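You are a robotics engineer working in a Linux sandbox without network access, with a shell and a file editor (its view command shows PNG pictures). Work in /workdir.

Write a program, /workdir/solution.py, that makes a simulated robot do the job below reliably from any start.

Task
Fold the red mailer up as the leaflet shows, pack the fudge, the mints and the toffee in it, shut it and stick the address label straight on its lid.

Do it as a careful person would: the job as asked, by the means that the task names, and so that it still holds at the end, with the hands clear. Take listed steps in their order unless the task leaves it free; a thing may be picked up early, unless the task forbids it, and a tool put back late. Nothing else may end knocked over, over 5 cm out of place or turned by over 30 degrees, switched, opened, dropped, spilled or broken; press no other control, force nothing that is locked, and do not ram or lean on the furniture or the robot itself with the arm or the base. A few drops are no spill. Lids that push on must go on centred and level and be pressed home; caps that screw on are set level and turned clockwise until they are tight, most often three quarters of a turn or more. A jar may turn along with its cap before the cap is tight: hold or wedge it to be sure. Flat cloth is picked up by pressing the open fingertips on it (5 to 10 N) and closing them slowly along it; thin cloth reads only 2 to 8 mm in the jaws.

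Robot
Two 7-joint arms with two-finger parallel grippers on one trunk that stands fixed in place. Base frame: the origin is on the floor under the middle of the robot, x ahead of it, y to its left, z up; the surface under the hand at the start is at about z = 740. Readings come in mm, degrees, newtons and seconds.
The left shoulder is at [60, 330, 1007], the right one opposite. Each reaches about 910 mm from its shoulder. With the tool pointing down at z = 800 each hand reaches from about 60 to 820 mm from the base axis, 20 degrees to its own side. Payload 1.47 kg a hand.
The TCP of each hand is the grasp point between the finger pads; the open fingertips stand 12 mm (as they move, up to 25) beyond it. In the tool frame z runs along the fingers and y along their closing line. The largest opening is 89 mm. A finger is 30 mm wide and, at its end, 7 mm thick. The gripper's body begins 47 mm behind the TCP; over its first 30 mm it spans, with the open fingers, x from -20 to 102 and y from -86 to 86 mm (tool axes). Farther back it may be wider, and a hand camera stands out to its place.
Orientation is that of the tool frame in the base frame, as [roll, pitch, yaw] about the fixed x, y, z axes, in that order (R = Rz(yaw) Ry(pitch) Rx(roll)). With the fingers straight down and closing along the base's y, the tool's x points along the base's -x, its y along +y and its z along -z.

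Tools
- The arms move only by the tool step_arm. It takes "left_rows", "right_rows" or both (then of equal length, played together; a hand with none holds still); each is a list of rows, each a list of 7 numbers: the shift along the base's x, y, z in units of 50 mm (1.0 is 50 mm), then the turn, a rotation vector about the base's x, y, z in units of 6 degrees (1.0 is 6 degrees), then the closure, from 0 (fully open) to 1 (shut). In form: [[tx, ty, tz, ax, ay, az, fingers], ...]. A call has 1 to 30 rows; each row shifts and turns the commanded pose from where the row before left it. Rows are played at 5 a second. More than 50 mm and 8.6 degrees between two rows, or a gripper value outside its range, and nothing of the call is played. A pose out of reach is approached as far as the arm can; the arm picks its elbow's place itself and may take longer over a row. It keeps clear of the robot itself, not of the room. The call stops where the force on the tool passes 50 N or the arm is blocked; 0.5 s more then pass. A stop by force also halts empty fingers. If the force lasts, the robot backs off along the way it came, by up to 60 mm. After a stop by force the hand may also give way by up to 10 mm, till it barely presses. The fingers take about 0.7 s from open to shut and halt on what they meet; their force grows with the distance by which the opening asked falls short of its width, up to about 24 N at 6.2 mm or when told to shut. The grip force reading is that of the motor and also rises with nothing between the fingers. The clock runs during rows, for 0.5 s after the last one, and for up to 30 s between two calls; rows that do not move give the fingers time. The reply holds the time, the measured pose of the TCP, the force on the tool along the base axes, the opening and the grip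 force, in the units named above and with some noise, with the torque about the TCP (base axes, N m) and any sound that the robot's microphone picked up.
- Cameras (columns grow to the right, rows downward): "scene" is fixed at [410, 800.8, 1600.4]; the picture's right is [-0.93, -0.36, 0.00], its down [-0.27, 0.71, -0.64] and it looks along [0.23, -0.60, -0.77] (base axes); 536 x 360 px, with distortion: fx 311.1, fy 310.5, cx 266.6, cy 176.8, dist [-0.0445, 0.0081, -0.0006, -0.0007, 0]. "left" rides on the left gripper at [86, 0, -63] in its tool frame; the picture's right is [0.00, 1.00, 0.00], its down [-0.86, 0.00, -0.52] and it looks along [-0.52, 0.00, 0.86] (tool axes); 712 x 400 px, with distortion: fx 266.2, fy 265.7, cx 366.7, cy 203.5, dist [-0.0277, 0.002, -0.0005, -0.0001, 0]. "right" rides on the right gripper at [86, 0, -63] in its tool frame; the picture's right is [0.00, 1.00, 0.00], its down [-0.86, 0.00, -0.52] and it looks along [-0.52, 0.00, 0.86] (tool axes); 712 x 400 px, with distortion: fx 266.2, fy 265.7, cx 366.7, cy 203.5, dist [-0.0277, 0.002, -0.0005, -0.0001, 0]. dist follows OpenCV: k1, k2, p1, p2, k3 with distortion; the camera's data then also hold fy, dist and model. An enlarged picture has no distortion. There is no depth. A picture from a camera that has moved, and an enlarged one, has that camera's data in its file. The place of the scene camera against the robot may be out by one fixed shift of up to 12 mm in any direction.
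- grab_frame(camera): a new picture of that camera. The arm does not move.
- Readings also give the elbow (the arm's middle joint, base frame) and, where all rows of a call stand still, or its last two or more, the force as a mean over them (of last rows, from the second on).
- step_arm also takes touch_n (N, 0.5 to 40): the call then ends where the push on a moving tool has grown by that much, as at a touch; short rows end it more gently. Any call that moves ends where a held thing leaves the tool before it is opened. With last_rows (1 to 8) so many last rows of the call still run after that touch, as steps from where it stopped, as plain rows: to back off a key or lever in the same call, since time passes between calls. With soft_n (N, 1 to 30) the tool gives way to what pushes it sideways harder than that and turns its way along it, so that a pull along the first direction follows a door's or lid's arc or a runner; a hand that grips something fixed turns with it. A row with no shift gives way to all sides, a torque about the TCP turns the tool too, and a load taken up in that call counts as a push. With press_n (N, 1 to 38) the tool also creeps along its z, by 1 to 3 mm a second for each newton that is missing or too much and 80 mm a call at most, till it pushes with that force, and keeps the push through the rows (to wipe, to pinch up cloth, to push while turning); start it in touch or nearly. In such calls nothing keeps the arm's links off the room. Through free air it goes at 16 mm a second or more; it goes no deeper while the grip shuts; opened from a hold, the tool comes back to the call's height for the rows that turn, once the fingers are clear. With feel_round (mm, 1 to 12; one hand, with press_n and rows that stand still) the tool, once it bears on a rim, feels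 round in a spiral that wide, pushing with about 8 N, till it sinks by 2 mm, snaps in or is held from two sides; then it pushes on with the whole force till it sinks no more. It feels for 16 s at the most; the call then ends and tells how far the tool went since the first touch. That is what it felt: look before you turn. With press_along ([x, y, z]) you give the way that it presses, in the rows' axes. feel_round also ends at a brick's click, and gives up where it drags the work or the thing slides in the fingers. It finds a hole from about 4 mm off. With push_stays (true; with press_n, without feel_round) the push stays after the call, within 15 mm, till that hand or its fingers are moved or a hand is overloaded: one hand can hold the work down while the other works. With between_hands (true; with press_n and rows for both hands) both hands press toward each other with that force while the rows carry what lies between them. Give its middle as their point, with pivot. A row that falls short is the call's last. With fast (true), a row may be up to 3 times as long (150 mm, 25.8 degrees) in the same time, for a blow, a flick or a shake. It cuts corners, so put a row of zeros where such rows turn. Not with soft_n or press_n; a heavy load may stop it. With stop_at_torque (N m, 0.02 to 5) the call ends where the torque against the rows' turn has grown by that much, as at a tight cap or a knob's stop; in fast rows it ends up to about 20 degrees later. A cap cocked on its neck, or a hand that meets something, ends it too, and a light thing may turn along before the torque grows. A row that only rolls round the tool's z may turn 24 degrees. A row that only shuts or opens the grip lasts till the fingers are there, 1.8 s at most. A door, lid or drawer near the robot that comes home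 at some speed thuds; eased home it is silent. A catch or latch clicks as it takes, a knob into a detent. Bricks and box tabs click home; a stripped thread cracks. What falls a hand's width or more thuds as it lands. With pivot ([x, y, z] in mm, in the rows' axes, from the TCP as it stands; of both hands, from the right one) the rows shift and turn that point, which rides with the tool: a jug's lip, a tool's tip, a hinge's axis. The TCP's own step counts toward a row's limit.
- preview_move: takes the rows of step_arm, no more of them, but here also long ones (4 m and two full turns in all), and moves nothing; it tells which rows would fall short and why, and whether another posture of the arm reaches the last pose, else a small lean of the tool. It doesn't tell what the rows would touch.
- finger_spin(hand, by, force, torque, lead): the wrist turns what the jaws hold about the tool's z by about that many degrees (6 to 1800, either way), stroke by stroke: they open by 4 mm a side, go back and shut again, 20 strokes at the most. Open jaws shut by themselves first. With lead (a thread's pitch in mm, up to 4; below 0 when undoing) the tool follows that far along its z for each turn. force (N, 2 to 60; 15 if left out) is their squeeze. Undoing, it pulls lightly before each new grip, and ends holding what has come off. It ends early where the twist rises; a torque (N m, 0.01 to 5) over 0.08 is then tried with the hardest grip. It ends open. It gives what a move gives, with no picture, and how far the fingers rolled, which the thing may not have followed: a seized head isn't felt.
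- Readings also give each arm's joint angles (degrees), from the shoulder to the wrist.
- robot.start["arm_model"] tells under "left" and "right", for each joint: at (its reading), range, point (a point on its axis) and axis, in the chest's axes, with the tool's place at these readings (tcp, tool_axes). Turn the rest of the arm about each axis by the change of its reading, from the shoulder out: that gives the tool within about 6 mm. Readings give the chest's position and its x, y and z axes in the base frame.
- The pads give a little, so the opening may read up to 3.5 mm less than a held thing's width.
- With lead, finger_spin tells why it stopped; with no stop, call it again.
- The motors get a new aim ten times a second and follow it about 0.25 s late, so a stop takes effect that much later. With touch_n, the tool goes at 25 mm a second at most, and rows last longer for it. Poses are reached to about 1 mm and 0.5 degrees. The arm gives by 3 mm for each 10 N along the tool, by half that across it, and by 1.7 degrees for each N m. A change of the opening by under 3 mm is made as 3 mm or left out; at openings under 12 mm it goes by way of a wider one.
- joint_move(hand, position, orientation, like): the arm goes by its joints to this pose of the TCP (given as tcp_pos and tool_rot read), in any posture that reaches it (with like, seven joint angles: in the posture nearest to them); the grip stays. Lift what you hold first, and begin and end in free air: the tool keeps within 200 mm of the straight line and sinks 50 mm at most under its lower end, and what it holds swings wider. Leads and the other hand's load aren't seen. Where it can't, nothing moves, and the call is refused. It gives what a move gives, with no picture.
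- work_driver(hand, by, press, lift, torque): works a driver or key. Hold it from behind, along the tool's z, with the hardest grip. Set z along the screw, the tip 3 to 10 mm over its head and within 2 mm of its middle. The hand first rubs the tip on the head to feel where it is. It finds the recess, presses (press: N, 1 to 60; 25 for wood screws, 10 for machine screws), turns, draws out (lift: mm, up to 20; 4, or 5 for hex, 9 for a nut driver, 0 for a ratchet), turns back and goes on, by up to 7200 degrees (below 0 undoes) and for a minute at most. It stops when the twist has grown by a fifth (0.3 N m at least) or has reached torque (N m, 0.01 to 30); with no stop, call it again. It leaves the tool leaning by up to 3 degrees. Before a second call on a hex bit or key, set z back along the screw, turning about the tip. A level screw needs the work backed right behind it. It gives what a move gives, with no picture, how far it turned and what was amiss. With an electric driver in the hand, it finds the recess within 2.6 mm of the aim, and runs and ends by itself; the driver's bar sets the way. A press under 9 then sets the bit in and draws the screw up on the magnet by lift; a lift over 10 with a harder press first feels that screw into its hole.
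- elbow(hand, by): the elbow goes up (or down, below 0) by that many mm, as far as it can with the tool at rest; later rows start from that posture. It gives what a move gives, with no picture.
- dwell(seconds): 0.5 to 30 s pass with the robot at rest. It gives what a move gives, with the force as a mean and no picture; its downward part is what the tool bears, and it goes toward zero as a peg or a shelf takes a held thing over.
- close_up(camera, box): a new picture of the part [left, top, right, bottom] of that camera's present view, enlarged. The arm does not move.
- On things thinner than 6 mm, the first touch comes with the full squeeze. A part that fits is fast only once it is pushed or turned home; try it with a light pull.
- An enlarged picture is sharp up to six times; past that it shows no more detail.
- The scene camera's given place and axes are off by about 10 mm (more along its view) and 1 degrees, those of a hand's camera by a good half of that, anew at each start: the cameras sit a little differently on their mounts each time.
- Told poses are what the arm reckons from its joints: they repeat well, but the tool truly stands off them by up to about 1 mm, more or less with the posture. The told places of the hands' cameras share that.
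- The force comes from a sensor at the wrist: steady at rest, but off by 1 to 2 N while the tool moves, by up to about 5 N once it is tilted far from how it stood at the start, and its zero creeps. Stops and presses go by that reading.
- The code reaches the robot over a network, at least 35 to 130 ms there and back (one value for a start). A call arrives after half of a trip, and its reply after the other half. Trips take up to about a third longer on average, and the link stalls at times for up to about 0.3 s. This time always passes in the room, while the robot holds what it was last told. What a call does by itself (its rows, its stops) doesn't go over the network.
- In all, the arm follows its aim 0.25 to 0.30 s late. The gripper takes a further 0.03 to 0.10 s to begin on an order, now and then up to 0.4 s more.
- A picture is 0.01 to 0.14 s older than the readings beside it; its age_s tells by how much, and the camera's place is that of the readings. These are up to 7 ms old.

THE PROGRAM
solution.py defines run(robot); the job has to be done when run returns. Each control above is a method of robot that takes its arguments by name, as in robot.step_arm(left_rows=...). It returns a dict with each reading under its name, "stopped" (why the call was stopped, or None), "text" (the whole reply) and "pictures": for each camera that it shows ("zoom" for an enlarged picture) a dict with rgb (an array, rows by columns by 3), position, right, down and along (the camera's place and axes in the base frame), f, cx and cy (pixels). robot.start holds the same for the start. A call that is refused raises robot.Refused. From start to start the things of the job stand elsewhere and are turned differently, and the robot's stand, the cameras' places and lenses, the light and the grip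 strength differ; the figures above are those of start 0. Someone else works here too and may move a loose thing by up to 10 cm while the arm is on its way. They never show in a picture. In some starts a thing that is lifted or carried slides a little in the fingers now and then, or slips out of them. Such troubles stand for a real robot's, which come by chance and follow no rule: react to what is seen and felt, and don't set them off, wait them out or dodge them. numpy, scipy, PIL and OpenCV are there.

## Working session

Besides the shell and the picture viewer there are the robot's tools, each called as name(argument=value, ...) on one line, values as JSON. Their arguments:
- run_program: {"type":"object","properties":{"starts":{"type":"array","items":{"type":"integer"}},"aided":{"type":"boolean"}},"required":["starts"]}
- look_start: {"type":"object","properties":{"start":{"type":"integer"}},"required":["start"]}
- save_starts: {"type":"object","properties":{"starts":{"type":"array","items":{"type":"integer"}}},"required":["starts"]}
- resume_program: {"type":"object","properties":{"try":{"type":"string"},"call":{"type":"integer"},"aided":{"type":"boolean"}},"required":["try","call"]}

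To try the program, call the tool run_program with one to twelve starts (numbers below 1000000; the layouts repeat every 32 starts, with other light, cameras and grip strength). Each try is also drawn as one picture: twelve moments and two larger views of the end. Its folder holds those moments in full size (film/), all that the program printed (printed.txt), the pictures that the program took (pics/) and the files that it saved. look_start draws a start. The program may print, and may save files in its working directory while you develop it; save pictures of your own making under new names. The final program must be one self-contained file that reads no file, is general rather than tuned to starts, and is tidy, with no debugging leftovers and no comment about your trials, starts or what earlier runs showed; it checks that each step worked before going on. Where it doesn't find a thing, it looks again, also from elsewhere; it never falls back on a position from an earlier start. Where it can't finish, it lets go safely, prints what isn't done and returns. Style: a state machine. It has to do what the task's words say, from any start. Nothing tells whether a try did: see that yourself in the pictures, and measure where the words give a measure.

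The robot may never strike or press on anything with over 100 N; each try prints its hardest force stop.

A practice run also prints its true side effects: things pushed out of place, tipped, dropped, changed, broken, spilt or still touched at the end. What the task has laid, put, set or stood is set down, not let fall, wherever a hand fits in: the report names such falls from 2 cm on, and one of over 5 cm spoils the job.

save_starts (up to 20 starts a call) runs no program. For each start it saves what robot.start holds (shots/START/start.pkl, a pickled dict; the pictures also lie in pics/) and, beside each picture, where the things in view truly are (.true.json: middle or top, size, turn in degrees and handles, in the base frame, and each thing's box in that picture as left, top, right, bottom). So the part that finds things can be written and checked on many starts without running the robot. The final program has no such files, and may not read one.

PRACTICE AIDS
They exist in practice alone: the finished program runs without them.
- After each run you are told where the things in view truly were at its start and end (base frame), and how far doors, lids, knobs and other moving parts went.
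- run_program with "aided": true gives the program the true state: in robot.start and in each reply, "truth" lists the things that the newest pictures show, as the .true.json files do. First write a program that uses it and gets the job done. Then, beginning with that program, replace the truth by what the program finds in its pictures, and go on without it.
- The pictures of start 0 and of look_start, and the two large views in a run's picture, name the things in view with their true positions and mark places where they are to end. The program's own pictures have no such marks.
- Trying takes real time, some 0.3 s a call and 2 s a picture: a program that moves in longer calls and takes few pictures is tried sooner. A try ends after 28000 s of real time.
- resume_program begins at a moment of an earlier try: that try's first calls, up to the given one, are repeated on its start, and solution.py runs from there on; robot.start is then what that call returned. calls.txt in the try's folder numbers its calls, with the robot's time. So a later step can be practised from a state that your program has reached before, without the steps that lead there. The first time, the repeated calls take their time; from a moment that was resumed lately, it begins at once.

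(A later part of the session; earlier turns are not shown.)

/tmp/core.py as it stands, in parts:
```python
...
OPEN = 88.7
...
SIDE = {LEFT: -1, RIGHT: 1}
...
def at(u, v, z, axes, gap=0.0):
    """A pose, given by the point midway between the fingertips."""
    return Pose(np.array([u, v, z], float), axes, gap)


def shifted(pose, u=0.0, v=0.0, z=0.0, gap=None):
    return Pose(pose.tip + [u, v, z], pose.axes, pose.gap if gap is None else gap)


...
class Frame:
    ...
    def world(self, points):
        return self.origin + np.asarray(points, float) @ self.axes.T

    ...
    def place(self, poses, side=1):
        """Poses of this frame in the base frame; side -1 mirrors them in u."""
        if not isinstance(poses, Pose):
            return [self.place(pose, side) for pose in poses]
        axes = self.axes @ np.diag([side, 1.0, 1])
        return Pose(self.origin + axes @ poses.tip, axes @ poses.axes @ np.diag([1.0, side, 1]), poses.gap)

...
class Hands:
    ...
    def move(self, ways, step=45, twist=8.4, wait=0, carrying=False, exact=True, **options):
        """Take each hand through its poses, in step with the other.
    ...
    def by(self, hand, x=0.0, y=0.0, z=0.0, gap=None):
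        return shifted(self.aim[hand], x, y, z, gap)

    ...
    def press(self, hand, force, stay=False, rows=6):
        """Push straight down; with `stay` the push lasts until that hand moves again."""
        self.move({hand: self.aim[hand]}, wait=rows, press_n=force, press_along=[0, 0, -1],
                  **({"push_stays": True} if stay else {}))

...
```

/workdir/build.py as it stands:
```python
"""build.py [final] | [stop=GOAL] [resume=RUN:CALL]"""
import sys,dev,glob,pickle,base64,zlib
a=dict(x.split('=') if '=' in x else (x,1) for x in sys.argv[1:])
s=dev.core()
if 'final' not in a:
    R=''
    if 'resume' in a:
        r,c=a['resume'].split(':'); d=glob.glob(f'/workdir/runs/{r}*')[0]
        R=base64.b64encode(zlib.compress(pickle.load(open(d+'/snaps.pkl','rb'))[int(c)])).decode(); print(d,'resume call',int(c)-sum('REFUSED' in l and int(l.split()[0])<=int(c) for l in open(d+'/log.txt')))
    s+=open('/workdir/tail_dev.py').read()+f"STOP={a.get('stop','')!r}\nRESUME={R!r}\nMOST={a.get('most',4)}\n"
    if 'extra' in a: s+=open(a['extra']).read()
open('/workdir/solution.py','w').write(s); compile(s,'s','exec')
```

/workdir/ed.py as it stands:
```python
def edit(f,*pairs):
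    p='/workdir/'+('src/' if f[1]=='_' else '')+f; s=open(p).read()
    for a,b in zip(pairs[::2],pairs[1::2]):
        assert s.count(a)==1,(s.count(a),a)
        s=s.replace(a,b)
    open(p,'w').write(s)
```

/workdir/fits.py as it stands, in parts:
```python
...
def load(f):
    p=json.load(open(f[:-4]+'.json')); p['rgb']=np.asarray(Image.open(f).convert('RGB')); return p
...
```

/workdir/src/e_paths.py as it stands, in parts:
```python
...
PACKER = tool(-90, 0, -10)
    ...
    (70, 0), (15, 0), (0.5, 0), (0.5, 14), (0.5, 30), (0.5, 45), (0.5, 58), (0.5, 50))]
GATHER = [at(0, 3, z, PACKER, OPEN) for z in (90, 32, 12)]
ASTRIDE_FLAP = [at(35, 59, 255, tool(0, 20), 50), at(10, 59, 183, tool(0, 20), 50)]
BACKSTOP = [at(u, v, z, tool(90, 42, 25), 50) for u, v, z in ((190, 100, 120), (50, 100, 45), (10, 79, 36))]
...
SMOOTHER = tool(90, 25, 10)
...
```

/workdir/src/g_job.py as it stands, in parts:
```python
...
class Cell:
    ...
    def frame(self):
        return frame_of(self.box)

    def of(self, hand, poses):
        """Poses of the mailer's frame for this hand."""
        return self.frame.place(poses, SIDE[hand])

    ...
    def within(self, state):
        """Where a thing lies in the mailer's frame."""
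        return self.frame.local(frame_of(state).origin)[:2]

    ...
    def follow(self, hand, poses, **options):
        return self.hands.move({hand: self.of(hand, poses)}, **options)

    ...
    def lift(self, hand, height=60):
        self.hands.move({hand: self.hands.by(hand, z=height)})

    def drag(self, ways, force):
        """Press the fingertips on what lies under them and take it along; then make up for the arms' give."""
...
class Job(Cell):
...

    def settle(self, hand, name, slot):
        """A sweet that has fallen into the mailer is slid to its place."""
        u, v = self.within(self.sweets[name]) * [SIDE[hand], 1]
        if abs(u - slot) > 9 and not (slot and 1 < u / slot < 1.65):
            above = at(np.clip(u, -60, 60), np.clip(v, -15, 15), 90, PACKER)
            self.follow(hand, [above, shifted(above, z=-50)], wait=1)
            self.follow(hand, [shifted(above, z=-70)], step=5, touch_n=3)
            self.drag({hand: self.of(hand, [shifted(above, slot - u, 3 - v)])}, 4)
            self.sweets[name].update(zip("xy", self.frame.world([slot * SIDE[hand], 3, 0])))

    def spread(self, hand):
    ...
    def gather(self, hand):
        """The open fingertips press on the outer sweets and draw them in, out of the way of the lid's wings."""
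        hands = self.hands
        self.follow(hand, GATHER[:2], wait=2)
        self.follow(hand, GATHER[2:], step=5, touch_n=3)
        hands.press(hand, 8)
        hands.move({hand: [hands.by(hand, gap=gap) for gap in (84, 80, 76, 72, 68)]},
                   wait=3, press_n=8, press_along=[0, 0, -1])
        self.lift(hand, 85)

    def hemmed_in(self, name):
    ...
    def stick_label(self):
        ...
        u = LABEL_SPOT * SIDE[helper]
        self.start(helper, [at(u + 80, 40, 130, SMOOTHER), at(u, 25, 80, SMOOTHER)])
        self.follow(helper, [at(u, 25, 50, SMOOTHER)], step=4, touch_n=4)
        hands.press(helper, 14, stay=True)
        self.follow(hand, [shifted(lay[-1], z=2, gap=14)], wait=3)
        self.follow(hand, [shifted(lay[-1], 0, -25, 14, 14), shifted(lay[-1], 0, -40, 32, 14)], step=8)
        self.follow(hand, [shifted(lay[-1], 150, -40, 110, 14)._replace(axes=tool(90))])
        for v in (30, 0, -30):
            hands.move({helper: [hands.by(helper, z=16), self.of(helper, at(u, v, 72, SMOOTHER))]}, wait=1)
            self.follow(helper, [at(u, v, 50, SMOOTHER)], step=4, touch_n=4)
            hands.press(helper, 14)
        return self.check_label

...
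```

run_program(starts=[195,209,219], aided=true)

```text
start 195: the program ran to its end; ended at 838 s after 367 calls; force stops 0; side effects: none; picture: runs/080_start195/film.png
truly, at the start (base frame, mm): red mailer middle [542.0, 93.0, 741.0], turned -84.0 degrees; fudge middle [764.0, 316.0, 749.0], turned 36.0 degrees; red mailer inside top [546.0, 93.0, 743.0], turned -84.0 degrees; mints middle [511.0, 415.0, 749.0], turned 114.0 degrees; toffee middle [857.0, -85.0, 749.0], turned -29.0 degrees; address label middle [682.0, -317.0, 810.0], turned -108.0 degrees; red mailer left inner wall middle [522.0, 289.0, 741.0], turned to 0.0 degrees (shut 90.0, open 0.0); red mailer left front ear middle [443.0, 210.0, 741.0], turned to -0.0 degrees (shut 90.0, open 0.0); red mailer left wall top middle [525.0, 257.0, 741.0], turned to 0.0 degrees (shut 90.0, open 0.0); red mailer left outer wall middle [528.0, 225.0, 741.0], turned to -0.0 degrees (shut 90.0, open 0.0); red mailer left back ear middle [615.0, 227.0, 741.0], turned to 0.0 degrees (shut 90.0, open 0.0); red mailer right front ear middle [468.0, -41.0, 741.0], turned to -0.0 degrees (shut 90.0, open 0.0); red mailer right inner wall middle [561.0, -103.0, 741.0], turned to 0.0 degrees (shut 90.0, open 0.0); red mailer right wall top middle [558.0, -71.0, 741.0], turned to 0.0 degrees (shut 90.0, open 0.0); red mailer front wall middle [454.0, 84.0, 741.0], turned to 0.0 degrees (shut 90.0, open 0.0); red mailer right outer wall middle [555.0, -39.0, 741.0], turned to -0.0 degrees (shut 90.0, open 0.0)
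truly, at the end (base frame, mm): address label middle [512.0, 15.0, 800.0], turned -89.0 degrees; red mailer left wall top middle [507.0, 137.0, 800.0], turned to 88.3 degrees (shut 90.0, open 0.0); red mailer left outer wall middle [507.0, 140.0, 771.0], turned to 89.5 degrees (shut 90.0, open 0.0); red mailer left lid wing middle [507.0, 129.0, 776.0], turned to 89.8 degrees (shut 90.0, open 0.0); red mailer left inner wall middle [507.0, 133.0, 771.0], turned to 91.0 degrees (shut 90.0, open 0.0); red mailer right wall top middle [513.0, -64.0, 799.0], turned to 90.9 degrees (shut 90.0, open 0.0); red mailer lid middle [510.0, 37.0, 797.0], turned to 91.5 degrees (shut 90.0, open 0.0); red mailer right outer wall middle [513.0, -67.0, 771.0], turned to 89.5 degrees (shut 90.0, open 0.0); red mailer right lid wing middle [513.0, -55.0, 776.0], turned to 89.9 degrees (shut 90.0, open 0.0); red mailer right inner wall middle [512.0, -60.0, 771.0], turned to 88.4 degrees (shut 90.0, open 0.0); red mailer front wall middle [450.0, 35.0, 770.0], turned to 89.4 degrees (shut 90.0, open 0.0); red mailer back wall middle [568.0, 38.0, 771.0], turned to 90.8 degrees (shut 90.0, open 0.0); label stand middle [690.0, -320.0, 775.0], turned -108.0 degrees
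truly, parts that move: red mailer left inner wall turns from 90 (shut) to 0 (open) degrees: 0 at the start, 0 to 110.6 on the way, 91 at the end; red mailer left front ear turns from 90 (shut) to 0 (open) degrees: -0 at the start, -74.3 to 172 on the way, 89.5 at the end; red mailer left wall top turns from 90 (shut) to 0 (open) degrees: 0 at the start, -0.5 to 96 on the way, 88.3 at the end; red mailer left outer wall turns from 90 (shut) to 0 (open) degrees: -0 at the start, -0.1 to 90.4 on the way, 89.5 at the end; red mailer left back ear turns from 90 (shut) to 0 (open) degrees: 0 at the start, -59.7 to 169.1 on the way, 89.5 at the end; red mailer right front ear turns from 90 (shut) to 0 (open) degrees: -0 at the start, -74.3 to 172 on the way, 89.5 at the end; red mailer right inner wall turns from 90 (shut) to 0 (open) degrees: 0 at the start, 0 to 99 on the way, 88.4 at the end; red mailer right wall top turns from 90 (shut) to 0 (open) degrees: 0 at the start, 0 to 95.4 on the way, 90.9 at the end
0 0s survey
9 9s clear_table
20 31s clear_table
20 31s place_blank
     met[99, 100, 99] (505,5,-89) err(-0,1,0)
41 61s lift_lid
     met[92] (503,6,-87) err(0,-0,-0) back=43/44 lid=1/9
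55 103s crease_back
     met[97] (496,5,-89) err(1,0,1) back=91/91 lid=1/1 Lbe=-32/-32 Rbe=-33/-32
72 143s crease_front
     met[97] (490,3,-85) err(0,0,1) front=84/84 Lfe=-35/-35 Rfe=-35/-35
91 195s fold_ears
     met[85, 97] (513,40,-89) err(1,0,1) Rfe=90/90 Rbe=90/89
117 261s fold_ears
     met[96] (514,40,-89) err(1,-0,0) Lfe=90/90 Lbe=90/88
140 322s fold_side
     met[93] (518,39,-89) err(1,0,1) front=89/90 Louter=90/90 Ltop=86/88 Linner=94/91
175 397s fold_side
     met[92] (520,39,-89) err(2,0,-0) Router=90/90 Rtop=86/91 Rinner=94/88
203 461s pack
     met[95] (519,39,-89) err(1,0,-0)
222 501s pack
235 528s pack
     met[95] (519,40,-89) err(1,1,-0)
259 575s pack
     met[96] (519,39,-89) err(1,0,-0)
281 618s fold_wing
     met[94] (519,39,-89) err(-0,0,0) Rwing=85/90
297 659s fold_wing
     met[93] (520,39,-88) err(1,1,1) Lwing=95/90
313 703s shut_lid
     met[96] (513,37,-88) err(1,0,0) lid=89/91 flap=75/88
333 758s stick_label
     met[98] (512,36,-88) err(2,-1,-0)
363 823s check_label
     met[97] (510,37,-88) err(-0,-0,-0)
The mailer is packed, shut and labelled.
end 367 837.8

start 209: the program ran to its end; ended at 869 s after 387 calls; force stops 0; side effects: none; picture: runs/080_start209/film.png
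truly, at the start (base frame, mm): red mailer middle [414.0, 116.0, 741.0], turned -118.0 degrees; fudge middle [415.0, 533.0, 749.0], turned -53.0 degrees; red mailer inside top [418.0, 114.0, 743.0], turned -118.0 degrees; mints middle [584.0, 361.0, 749.0], turned -72.0 degrees; toffee middle [428.0, -277.0, 749.0], turned -135.0 degrees; address label middle [550.0, -248.0, 810.0], turned -80.0 degrees; red mailer right lid wing middle [517.0, -67.0, 741.0], turned to 0.0 degrees (shut 90.0, open 0.0); red mailer lid middle [569.0, 34.0, 741.0], turned to -0.0 degrees (shut 90.0, open 0.0); red mailer right back ear middle [432.0, -36.0, 741.0], turned to 0.0 degrees (shut 90.0, open 0.0); red mailer tuck flap middle [642.0, -4.0, 741.0], turned to -0.0 degrees (shut 90.0, open 0.0); red mailer left front ear middle [396.0, 268.0, 741.0], turned to -0.0 degrees (shut 90.0, open 0.0); label stand middle [559.0, -246.0, 775.0], turned -80.0 degrees; red mailer back wall middle [492.0, 75.0, 741.0], turned to -0.0 degrees (shut 90.0, open 0.0); red mailer left wall top middle [491.0, 261.0, 741.0], turned to 0.0 degrees (shut 90.0, open 0.0); red mailer left inner wall middle [506.0, 290.0, 741.0], turned to 0.0 degrees (shut 90.0, open 0.0); red mailer left outer wall middle [476.0, 233.0, 741.0], turned to -0.0 degrees (shut 90.0, open 0.0)
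truly, at the end (base frame, mm): address label middle [431.0, 62.0, 799.0], turned -91.0 degrees; red mailer left wall top middle [431.0, 189.0, 800.0], turned to 90.0 degrees (shut 90.0, open 0.0); red mailer left lid wing middle [431.0, 181.0, 776.0], turned to 90.0 degrees (shut 90.0, open 0.0); red mailer left outer wall middle [431.0, 193.0, 771.0], turned to 89.5 degrees (shut 90.0, open 0.0); red mailer left inner wall middle [431.0, 185.0, 771.0], turned to 89.3 degrees (shut 90.0, open 0.0); red mailer lid middle [431.0, 89.0, 797.0], turned to 91.5 degrees (shut 90.0, open 0.0); label stand middle [559.0, -246.0, 775.0], turned -80.0 degrees; red mailer front wall middle [371.0, 90.0, 770.0], turned to 89.4 degrees (shut 90.0, open 0.0); red mailer back wall middle [488.0, 88.0, 771.0], turned to 90.8 degrees (shut 90.0, open 0.0); red mailer right wall top middle [429.0, -11.0, 800.0], turned to 88.7 degrees (shut 90.0, open 0.0); red mailer right outer wall middle [429.0, -15.0, 771.0], turned to 89.5 degrees (shut 90.0, open 0.0); red mailer right lid wing middle [429.0, -3.0, 776.0], turned to 89.9 degrees (shut 90.0, open 0.0); red mailer right inner wall middle [429.0, -7.0, 771.0], turned to 90.6 degrees (shut 90.0, open 0.0)
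truly, parts that move: red mailer right lid wing turns from 90 (shut) to 0 (open) degrees: 0 at the start, 0 to 172 on the way, 89.9 at the end; red mailer lid turns from 90 (shut) to 0 (open) degrees: -0 at the start, -0.9 to 91.5 on the way, 91.5 at the end; red mailer right back ear turns from 90 (shut) to 0 (open) degrees: 0 at the start, -36.6 to 169.6 on the way, 89.5 at the end; red mailer tuck flap turns from 90 (shut) to 0 (open) degrees: -0 at the start, -1.2 to 99.2 on the way, 88 at the end; red mailer left front ear turns from 90 (shut) to 0 (open) degrees: -0 at the start, -76.8 to 172 on the way, 89.5 at the end; red mailer back wall turns from 90 (shut) to 0 (open) degrees: -0 at the start, -1.6 to 151.9 on the way, 90.8 at the end; red mailer left wall top turns from 90 (shut) to 0 (open) degrees: 0 at the start, 0 to 90.1 on the way, 90 at the end; red mailer left inner wall turns from 90 (shut) to 0 (open) degrees: 0 at the start, 0 to 103.4 on the way, 89.3 at the end
0 0s survey
11 15s clear_table
22 38s clear_table
22 38s place_blank
     met[88, 96, 94, 92] (356,2,-92) err(-0,-0,-1)
52 80s lift_lid
     met[87] (353,0,-93) err(0,0,0) back=43/44
66 121s crease_back
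     met[94] (344,3,-90) err(1,1,-0) back=85/85 Lbe=-15/-16 Rbe=-15/-16
87 175s crease_front
     met[92] (342,0,-88) err(0,1,0) front=85/85 Lfe=-36/-36 Rfe=-35/-36
106 224s fold_ears
     met[77, 93] (436,90,-90) err(0,-0,0) Rfe=90/90 Rbe=90/88
132 291s fold_ears
     met[93] (436,89,-90) err(-0,0,0) Lfe=90/90 Lbe=90/87
157 359s fold_side
     met[91] (436,89,-90) err(1,0,0) front=89/90 Louter=90/90 Ltop=86/90 Linner=94/89
190 433s fold_side
     met[88] (436,89,-90) err(-0,1,-0) Router=90/90 Rtop=86/89 Rinner=94/90
225 509s pack
     met[88] (436,89,-90) err(0,1,-0)
242 545s pack
253 560s pack
     met[90] (437,89,-90) err(1,1,-0)
277 607s pack
     met[90] (437,89,-90) err(1,1,-0)
299 650s fold_wing
     met[87] (439,89,-90) err(1,1,-0) Rwing=82/90
315 691s fold_wing
     met[86] (441,91,-91) err(-0,2,-1) Lwing=104/90
333 735s shut_lid
     met[89] (433,90,-91) err(0,1,-1) back=91/91 lid=89/91 flap=74/88
351 783s stick_label
     met[99] (433,87,-91) err(3,-2,0)
383 853s check_label
     met[91] (430,90,-91) err(0,1,0)
The mailer is packed, shut and labelled.
end 387 868.9

start 219: the program ran to its end; ended at 902 s after 406 calls; force stops 0; side effects: none; picture: runs/080_start219/film.png
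truly, at the start (base frame, mm): red mailer middle [445.0, 1.0, 741.0], turned -77.0 degrees; fudge middle [385.0, 447.0, 749.0], turned -145.0 degrees; red mailer inside top [449.0, 2.0, 743.0], turned -77.0 degrees; mints middle [566.0, 292.0, 749.0], turned -162.0 degrees; toffee middle [433.0, -274.0, 749.0], turned -71.0 degrees; address label middle [606.0, -236.0, 810.0], turned -128.0 degrees; red mailer right outer wall middle [475.0, -128.0, 741.0], turned to -0.0 degrees (shut 90.0, open 0.0); red mailer right wall top middle [482.0, -159.0, 741.0], turned to 0.0 degrees (shut 90.0, open 0.0); red mailer right front ear middle [389.0, -141.0, 741.0], turned to -0.0 degrees (shut 90.0, open 0.0); red mailer right inner wall middle [490.0, -190.0, 741.0], turned to 0.0 degrees (shut 90.0, open 0.0); red mailer right back ear middle [558.0, -102.0, 741.0], turned to 0.0 degrees (shut 90.0, open 0.0); red mailer front wall middle [359.0, -19.0, 741.0], turned to 0.0 degrees (shut 90.0, open 0.0); red mailer left inner wall middle [400.0, 193.0, 741.0], turned to 0.0 degrees (shut 90.0, open 0.0); red mailer left wall top middle [407.0, 162.0, 741.0], turned to 0.0 degrees (shut 90.0, open 0.0); red mailer left back ear middle [501.0, 144.0, 741.0], turned to 0.0 degrees (shut 90.0, open 0.0); label stand middle [613.0, -242.0, 775.0], turned -128.0 degrees
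truly, at the end (base frame, mm): address label middle [361.0, -20.0, 799.0], turned -91.0 degrees; red mailer left wall top middle [361.0, 102.0, 800.0], turned to 89.2 degrees (shut 90.0, open 0.0); red mailer right wall top middle [359.0, -98.0, 799.0], turned to 91.8 degrees (shut 90.0, open 0.0); red mailer left outer wall middle [361.0, 106.0, 771.0], turned to 89.5 degrees (shut 90.0, open 0.0); red mailer right outer wall middle [359.0, -102.0, 771.0], turned to 89.5 degrees (shut 90.0, open 0.0); red mailer left lid wing middle [362.0, 94.0, 776.0], turned to 90.1 degrees (shut 90.0, open 0.0); red mailer right lid wing middle [360.0, -90.0, 776.0], turned to 90.0 degrees (shut 90.0, open 0.0); red mailer left inner wall middle [361.0, 98.0, 771.0], turned to 90.1 degrees (shut 90.0, open 0.0); red mailer right inner wall middle [359.0, -94.0, 771.0], turned to 87.5 degrees (shut 90.0, open 0.0); label stand middle [613.0, -242.0, 775.0], turned -128.0 degrees; red mailer lid middle [361.0, 2.0, 797.0], turned to 91.5 degrees (shut 90.0, open 0.0); red mailer back wall middle [419.0, 1.0, 771.0], turned to 90.8 degrees (shut 90.0, open 0.0); red mailer front wall middle [301.0, 3.0, 770.0], turned to 89.4 degrees (shut 90.0, open 0.0)
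truly, parts that move: red mailer right outer wall turns from 90 (shut) to 0 (open) degrees: -0 at the start, -0.1 to 90.5 on the way, 89.5 at the end; red mailer right wall top turns from 90 (shut) to 0 (open) degrees: 0 at the start, -0.5 to 96.1 on the way, 91.8 at the end; red mailer right front ear turns from 90 (shut) to 0 (open) degrees: -0 at the start, -75.7 to 172 on the way, 89.5 at the end; red mailer right inner wall turns from 90 (shut) to 0 (open) degrees: 0 at the start, 0 to 98.7 on the way, 87.5 at the end; red mailer right back ear turns from 90 (shut) to 0 (open) degrees: 0 at the start, -48.8 to 168.4 on the way, 89.5 at the end; red mailer front wall turns from 90 (shut) to 0 (open) degrees: 0 at the start, -4.7 to 160.5 on the way, 89.4 at the end; red mailer left inner wall turns from 90 (shut) to 0 (open) degrees: 0 at the start, 0 to 109.8 on the way, 90.1 at the end; red mailer left wall top turns from 90 (shut) to 0 (open) degrees: 0 at the start, 0 to 90.6 on the way, 89.2 at the end
0 0s survey
9 10s clear_table
20 33s clear_table
20 33s place_blank
     met[100, 99, 99, 100, 99] (352,-1,-89) err(-1,0,-0)
59 85s lift_lid
     met[92] (351,-1,-91) err(-0,-0,0) back=43/43
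73 126s crease_back
     met[97] (344,1,-89) err(-0,1,0) back=88/88 Lbe=-25/-25 Rbe=-26/-25
93 179s crease_front
     met[95] (342,3,-91) err(-0,1,-0) front=84/85 Lfe=-36/-36 Rfe=-36/-36
114 232s fold_ears
     met[85, 93] (366,1,-90) err(-0,0,0) Rfe=90/90 Rbe=11/87
142 300s fold_ears
     met[96] (367,2,-89) err(0,0,-0) Rbe=90/91
165 360s fold_ears
     met[94] (367,2,-90) err(0,-0,0) Lfe=90/90 Lbe=90/88
190 425s fold_side
     met[91] (367,2,-90) err(1,-0,0) front=88/90 Louter=90/90 Ltop=86/89 Linner=94/90
225 500s fold_side
     met[90] (368,3,-90) err(0,1,0) Router=90/90 Rtop=86/92 Rinner=94/87
255 567s pack
     met[93] (369,2,-90) err(-0,0,0)
274 605s pack
     met[93] (369,2,-90) err(-0,0,0)
298 649s pack
     met[93] (369,2,-90) err(-0,0,0)
322 694s fold_wing
     met[93] (369,3,-90) err(0,1,0) Rwing=91/90
338 735s fold_wing
     met[89] (371,2,-90) err(0,0,0) Lwing=75/90
354 775s shut_lid
     met[97] (363,2,-91) err(-1,0,0) lid=89/91 flap=88/88
372 823s stick_label
     met[98] (363,1,-91) err(3,-1,0)
402 890s check_label
     met[96] (360,2,-91) err(0,0,0)
The mailer is packed, shut and labelled.
end 406 902.0
```

```bash
cd /workdir && cat > gaps.py <<'E'
import pickle,glob,sys,numpy as np
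for d in sorted(glob.glob(f'/workdir/runs/{sys.argv[1]}*')):
    F=pickle.load(open(d+'/fits.pkl','rb')); out=None
    for f in F:
        T=f[5]
        if all(k in T for k in ('fudge','mints','toffee','red mailer')) and all(T[k]['centre'][2]>751 for k in ('fudge','mints','toffee')):
            m=T['red mailer']; a=np.radians(m['yaw']); u=np.array([np.cos(a),np.sin(a)]); v=np.array([-u[1],u[0]])
            out={k:(round(float((np.array(T[k]['centre'][:2])-m['centre'][:2])@u)),round(float((np.array(T[k]['centre'][:2])-m['centre'][:2])@v)),round((T[k]['yaw']-m['yaw'])%180-90)) for k in ('fudge','mints','toffee')}
    print(d[-12:],out)
E
python3 gaps.py 080; python3 gaps.py 067; grep "gather" runs/080_start209/log.txt | cut -c1-140; grep "stick_label" runs/080_start195/log.txt | tail -18 | cut -c1-120 | sed 's/stick_label/SL/'
```

```text
080_start195 {'fudge': (-50, 5, -1), 'mints': (-1, 2, 0), 'toffee': (61, 2, 0)}
080_start209 {'fudge': (-57, 3, 0), 'mints': (-2, 3, 0), 'toffee': (60, 4, 1)}
080_start219 {'fudge': (-52, 2, 0), 'mints': (-1, 1, 0), 'toffee': (61, 4, 0)}
067_start112 {'fudge': (-61, 0, -1), 'mints': (1, 2, -1), 'toffee': (63, 1, 0)}
/067_start49 {'fudge': (-62, 1, 1), 'mints': (0, 1, 0), 'toffee': (62, 5, 1)}
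/067_start50 {'fudge': (-61, 5, -1), 'mints': (0, 3, 0), 'toffee': (63, 3, 0)}
/067_start54 None
/067_start86 {'fudge': (-63, 1, -2), 'mints': (0, 0, -1), 'toffee': (61, 5, -1)}
/067_start88 {'fudge': (-62, 3, -1), 'mints': (0, 4, -1), 'toffee': (62, 2, 0)}
290 634s step_ pack:1720 gather:1683 |l [-1.  3. 31.] F[ 1. -0. -0.] g89.0
291 635s step_ pack:1720 gather:1684 |l [-1.  3. 26.] F[ 1. -0.  1.] g89.0 q[134 -82 -90 134 -95 83 -92]
292 637s step_ pack:1720 gather:1685 press:312 |l [-1.  3. 25.] F[-2. -1.  8.] g89.3
293 640s step_ pack:1720 gather:1686 |l [-1.  4. 25.] F[ 1. -0.  8.] g68.8
294 640s step_ pack:1720 gather:1688 lift:1250 |l [ -1.   3. 106.] F[-0. -0. -0.] g67.8
346 789s step_ SL:1789 start:1245 bring:337 |r [ 20.  -6. 150.] F[-1.  0. -2.] g0.4
347 794s step_ SL:1790 |r [ 20. -33.  74.] F[-1.  1. -2.] g0.4
348 798s step_ SL:1792 start:1245 bring:337 |l [-60.  40. 130.] F[1. 1. 0.] g0.0
349 799s step_ SL:1792 start:1247 |l [21. 25. 80.] F[1. 0. 0.] g0.0
350 801s step_ SL:1793 |l [21. 25. 66.] F[0. 0. 2.] g0.0 q[142 -79 -95 103 -59 65 60]
351 803s step_ SL:1794 press:312 |l [21. 26. 64.] F[-2. -1. 12.] g0.0
352 804s step_ SL:1795 |r [ 20. -33.  76.] F[-1.  0. -2.] g14.0
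353 806s step_ SL:1796 |r [ 20. -73. 106.] F[-1.  0. -2.] g14.0
354 810s step_ SL:1797 |r [171. -72. 184.] F[-1.  1. -2.] g14.0
355 811s step_ SL:1799 |l [18. 29. 67.] F[1. 0. 1.] g0.0
356 812s step_ SL:1800 |l [18. 29. 66.] F[1. 0. 2.] g0.0 q[143 -78 -96 102 -58 65 59]
357 814s step_ SL:1801 press:312 |l [19. 30. 65.] F[-3. -3. 12.] g0.0
358 815s step_ SL:1799 |l [18. -1. 68.] F[1. 1. 0.] g0.0
359 816s step_ SL:1800 |l [18. -0. 65.] F[0. 0. 2.] g0.0 q[140 -77 -96 109 -59 62 62]
360 818s step_ SL:1801 press:312 |l [19. -0. 64.] F[-3. -3. 12.] g0.0
361 819s step_ SL:1799 |l [ 19. -30.  68.] F[1. 0. 1.] g0.0
362 821s step_ SL:1800 |l [ 19. -30.  64.] F[1. 0. 2.] g0.0 q[137 -76 -96 115 -59 59 65]
363 823s step_ SL:1801 press:312 |l [ 19. -30.  63.] F[-2. -2. 12.] g0.0
```

```bash
cd /workdir && python3 - <<'E'
from ed import edit
edit('e_paths.py','''GATHER = [at(0, 3, z, PACKER, OPEN) for z in (90, 32, 12)]
''','')
edit('g_job.py','''    def settle(self, hand, name, slot):
        """A sweet that has fallen into the mailer is slid to its place."""
        u, v = self.within(self.sweets[name]) * [SIDE[hand], 1]
        if abs(u - slot) > 9 and not (slot and 1 < u / slot < 1.65):
            above = at(np.clip(u, -60, 60), np.clip(v, -15, 15), 90, PACKER)
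            self.follow(hand, [above, shifted(above, z=-50)], wait=1)
            self.follow(hand, [shifted(above, z=-70)], step=5, touch_n=3)
            self.drag({hand: self.of(hand, [shifted(above, slot - u, 3 - v)])}, 4)
            self.sweets[name].update(zip("xy", self.frame.world([slot * SIDE[hand], 3, 0])))
''','''    def slide_inside(self, hand, u, v, goal):
        """Slide the sweet that lies at this place in the mailer to the goal's u."""
        above = at(np.clip(u, -60, 60), np.clip(v, -15, 15), 90, PACKER)
        self.follow(hand, [above, shifted(above, z=-50)], wait=1)
        self.follow(hand, [shifted(above, z=-70)], step=5, touch_n=3)
        self.drag({hand: self.of(hand, [shifted(above, goal - u, 3 - v)])}, 4)

    def settle(self, hand, name, slot):
        """A sweet that has fallen into the mailer is slid to its place."""
        u, v = self.within(self.sweets[name]) * [SIDE[hand], 1]
        if abs(u - slot) > 9 and not (slot and 1 < u / slot < 1.65):
            self.slide_inside(hand, u, v, slot)
            self.sweets[name].update(zip("xy", self.frame.world([slot * SIDE[hand], 3, 0])))
''',
'''        """The open fingertips press on the outer sweets and draw them in, out of the way of the lid's wings."""
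        hands = self.hands
        self.follow(hand, GATHER[:2], wait=2)
        self.follow(hand, GATHER[2:], step=5, touch_n=3)
        hands.press(hand, 8)
        hands.move({hand: [hands.by(hand, gap=gap) for gap in (84, 80, 76, 72, 68)]},
                   wait=3, press_n=8, press_along=[0, 0, -1])
        self.lift(hand, 85)
''','''        """The outer sweets are slid back in, out of the way of the lid's wings."""
        for side in (1, -1):
            self.slide_inside(hand, 58 * side, 3, 48 * side)
''',
'''self.of(helper, at(u, v, 72, SMOOTHER))]}, wait=1)''','''self.of(helper, at(u, v, 80, SMOOTHER))]}, wait=1)''')
E
python3 build.py most=12; python3 dry.py 3 17 22 | tail -6; python3 build.py most=12 resume=080_start209:277
```

```text
The mailer is packed, shut and labelled.
3 calls 268 clock 711 reposes 22 B 513 40 {'pack:rroom': 3} 13s
The mailer is packed, shut and labelled.
17 calls 275 clock 754 reposes 29 B 436 90 {} 14s
The mailer is packed, shut and labelled.
22 calls 283 clock 752 reposes 28 B 410 0 {'pack:rroom': 0} 16s
/workdir/runs/080_start209 resume call 277
```

resume_program(try="080_start209", call=277, aided=true)

```text
start 209: the program ran to its end; ended at 886 s after 122 calls; force stops 0; side effects: none; picture: runs/081_start209/film.png
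truly, at the start (base frame, mm): red mailer middle [414.0, 116.0, 741.0], turned -118.0 degrees; fudge middle [415.0, 533.0, 749.0], turned -53.0 degrees; red mailer inside top [418.0, 114.0, 743.0], turned -118.0 degrees; mints middle [584.0, 361.0, 749.0], turned -72.0 degrees; toffee middle [428.0, -277.0, 749.0], turned -135.0 degrees; address label middle [550.0, -248.0, 810.0], turned -80.0 degrees; red mailer right lid wing middle [517.0, -67.0, 741.0], turned to 0.0 degrees (shut 90.0, open 0.0); red mailer lid middle [569.0, 34.0, 741.0], turned to -0.0 degrees (shut 90.0, open 0.0); red mailer right back ear middle [432.0, -36.0, 741.0], turned to 0.0 degrees (shut 90.0, open 0.0); red mailer tuck flap middle [642.0, -4.0, 741.0], turned to -0.0 degrees (shut 90.0, open 0.0); red mailer left front ear middle [396.0, 268.0, 741.0], turned to -0.0 degrees (shut 90.0, open 0.0); label stand middle [559.0, -246.0, 775.0], turned -80.0 degrees; red mailer back wall middle [492.0, 75.0, 741.0], turned to -0.0 degrees (shut 90.0, open 0.0); red mailer left wall top middle [491.0, 261.0, 741.0], turned to 0.0 degrees (shut 90.0, open 0.0); red mailer left inner wall middle [506.0, 290.0, 741.0], turned to 0.0 degrees (shut 90.0, open 0.0); red mailer left outer wall middle [476.0, 233.0, 741.0], turned to -0.0 degrees (shut 90.0, open 0.0)
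truly, at the end (base frame, mm): address label middle [432.0, 55.0, 799.0], turned -92.0 degrees; red mailer left wall top middle [436.0, 180.0, 800.0], turned to 90.0 degrees (shut 90.0, open 0.0); red mailer left lid wing middle [436.0, 171.0, 776.0], turned to 90.7 degrees (shut 90.0, open 0.0); red mailer left outer wall middle [436.0, 183.0, 771.0], turned to 89.5 degrees (shut 90.0, open 0.0); red mailer left inner wall middle [436.0, 176.0, 771.0], turned to 89.3 degrees (shut 90.0, open 0.0); red mailer lid middle [433.0, 80.0, 797.0], turned to 91.5 degrees (shut 90.0, open 0.0); label stand middle [559.0, -246.0, 775.0], turned -80.0 degrees; red mailer front wall middle [373.0, 81.0, 770.0], turned to 89.4 degrees (shut 90.0, open 0.0); red mailer back wall middle [491.0, 78.0, 771.0], turned to 90.8 degrees (shut 90.0, open 0.0); red mailer right wall top middle [430.0, -21.0, 800.0], turned to 88.7 degrees (shut 90.0, open 0.0); red mailer right outer wall middle [429.0, -24.0, 771.0], turned to 89.5 degrees (shut 90.0, open 0.0); red mailer right lid wing middle [430.0, -12.0, 776.0], turned to 89.8 degrees (shut 90.0, open 0.0); red mailer right inner wall middle [430.0, -17.0, 771.0], turned to 90.6 degrees (shut 90.0, open 0.0)
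truly, parts that move: red mailer right lid wing turns from 90 (shut) to 0 (open) degrees: 0 at the start, 0 to 172 on the way, 89.8 at the end; red mailer lid turns from 90 (shut) to 0 (open) degrees: -0 at the start, -0.8 to 91.5 on the way, 91.5 at the end; red mailer right back ear turns from 90 (shut) to 0 (open) degrees: 0 at the start, -36.6 to 169.6 on the way, 89.5 at the end; red mailer tuck flap turns from 90 (shut) to 0 (open) degrees: -0 at the start, -1.3 to 99.6 on the way, 88 at the end; red mailer left front ear turns from 90 (shut) to 0 (open) degrees: -0 at the start, -76.8 to 172 on the way, 89.5 at the end; red mailer back wall turns from 90 (shut) to 0 (open) degrees: -0 at the start, -1.6 to 151.9 on the way, 90.8 at the end; red mailer left wall top turns from 90 (shut) to 0 (open) degrees: 0 at the start, 0 to 90.1 on the way, 90 at the end; red mailer left inner wall turns from 90 (shut) to 0 (open) degrees: 0 at the start, 0 to 103.4 on the way, 89.3 at the end
     met[88] (437,89,-90) err(1,1,-0) front=89 back=89 Lfe=90 Lbe=90 Louter=91/90 Ltop=86/90 Linner=94/89 Rfe=90 Rbe=87/90 Router=88/90 Rtop=86/89 Rinner=94/90
280 609s pack
     met[89] (437,81,-90) err(0,1,-0)
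311 662s fold_wing
     met[86] (440,81,-90) err(0,1,-0) Rwing=88/90
327 703s fold_wing
     met[85] (443,82,-91) err(1,1,-1) Lwing=99/91
345 748s shut_lid
     met[89] (435,82,-92) err(0,1,0) lid=90/91 flap=74/88
363 798s stick_label
     met[98] (435,79,-92) err(2,-1,0)
395 870s check_label
     met[90] (433,81,-92) err(0,1,0)
The mailer is packed, shut and labelled.
end 399 886.0
```

```bash
cd /workdir && python3 gaps.py 081; grep -n "slide_inside\|gather" runs/081_start209/log.txt | head -40; ls runs | tail -20
```

```text
081_start209 {'fudge': (-62, 2, -1), 'mints': (-1, 2, 0), 'toffee': (55, 1, -6)}
16:293 636s step_ pack:1718 gather:1686 slide_inside:1664 |l [-59.   2.  40.] F[ 0. -1. -0.] g0.0
17:294 637s step_ pack:1718 gather:1686 slide_inside:1665 |l [-59.   2.  25.] F[ 0. -1.  1.] g0.0 q[122 -83 -88 140 -94 85 -98]
18:295 638s step_ pack:1718 gather:1686 slide_inside:1666 drag:1254 |l [-59.   2.  25.] F[ 0. -0.  1.] g0.0 q[122 -83 -88 140 -94 85 -98]
19:296 640s step_ pack:1718 gather:1686 slide_inside:1666 drag:1256 |l [-59.   2.  25.] F[-1. -1.  4.] g0.0
20:297 641s step_ pack:1718 gather:1686 slide_inside:1666 drag:1261 |l [-49.   3.  25.] F[-3. -0.  5.] g0.0
21:298 642s step_ pack:1718 gather:1686 slide_inside:1666 drag:1264 |l [-47.   3.  26.] F[-2.  0.  5.] g0.0
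22:299 643s step_ pack:1718 gather:1686 slide_inside:1666 drag:1265 |l [-47.   2.  84.] F[ 0. -0.  0.] g0.0
23:300 645s step_ pack:1718 gather:1686 slide_inside:1664 |l [58.  2. 40.] F[ 0. -0.  0.] g0.0
24:301 646s step_ pack:1718 gather:1686 slide_inside:1665 |l [58.  2. 26.] F[ 0. -0.  1.] g0.0 q[145 -80 -90 127 -92 84 -88]
25:302 647s step_ pack:1718 gather:1686 slide_inside:1666 drag:1254 |l [58.  2. 26.] F[ 0. -0.  0.] g0.0 q[145 -79 -90 127 -92 84 -88]
26:303 649s step_ pack:1718 gather:1686 slide_inside:1666 drag:1256 |l [58.  2. 25.] F[-1. -1.  4.] g0.0
27:304 650s step_ pack:1718 gather:1686 slide_inside:1666 drag:1261 |l [49.  2. 25.] F[2. 0. 3.] g0.0
28:305 651s step_ pack:1718 gather:1686 slide_inside:1666 drag:1264 |l [48.  2. 25.] F[ 2. -1.  4.] g0.0
29:306 652s step_ pack:1718 gather:1686 slide_inside:1666 drag:1265 |l [47.  3. 83.] F[ 0. -0.  0.] g0.0
074_start195
074_start199
074_start207
074_start208
074_start209
074_start210
074_start212
074_start213
074_start215
074_start219
074_start223
075_start195
076_start195
077_start195
078_start195
079_start209
080_start195
080_start209
080_start219
081_start209
```

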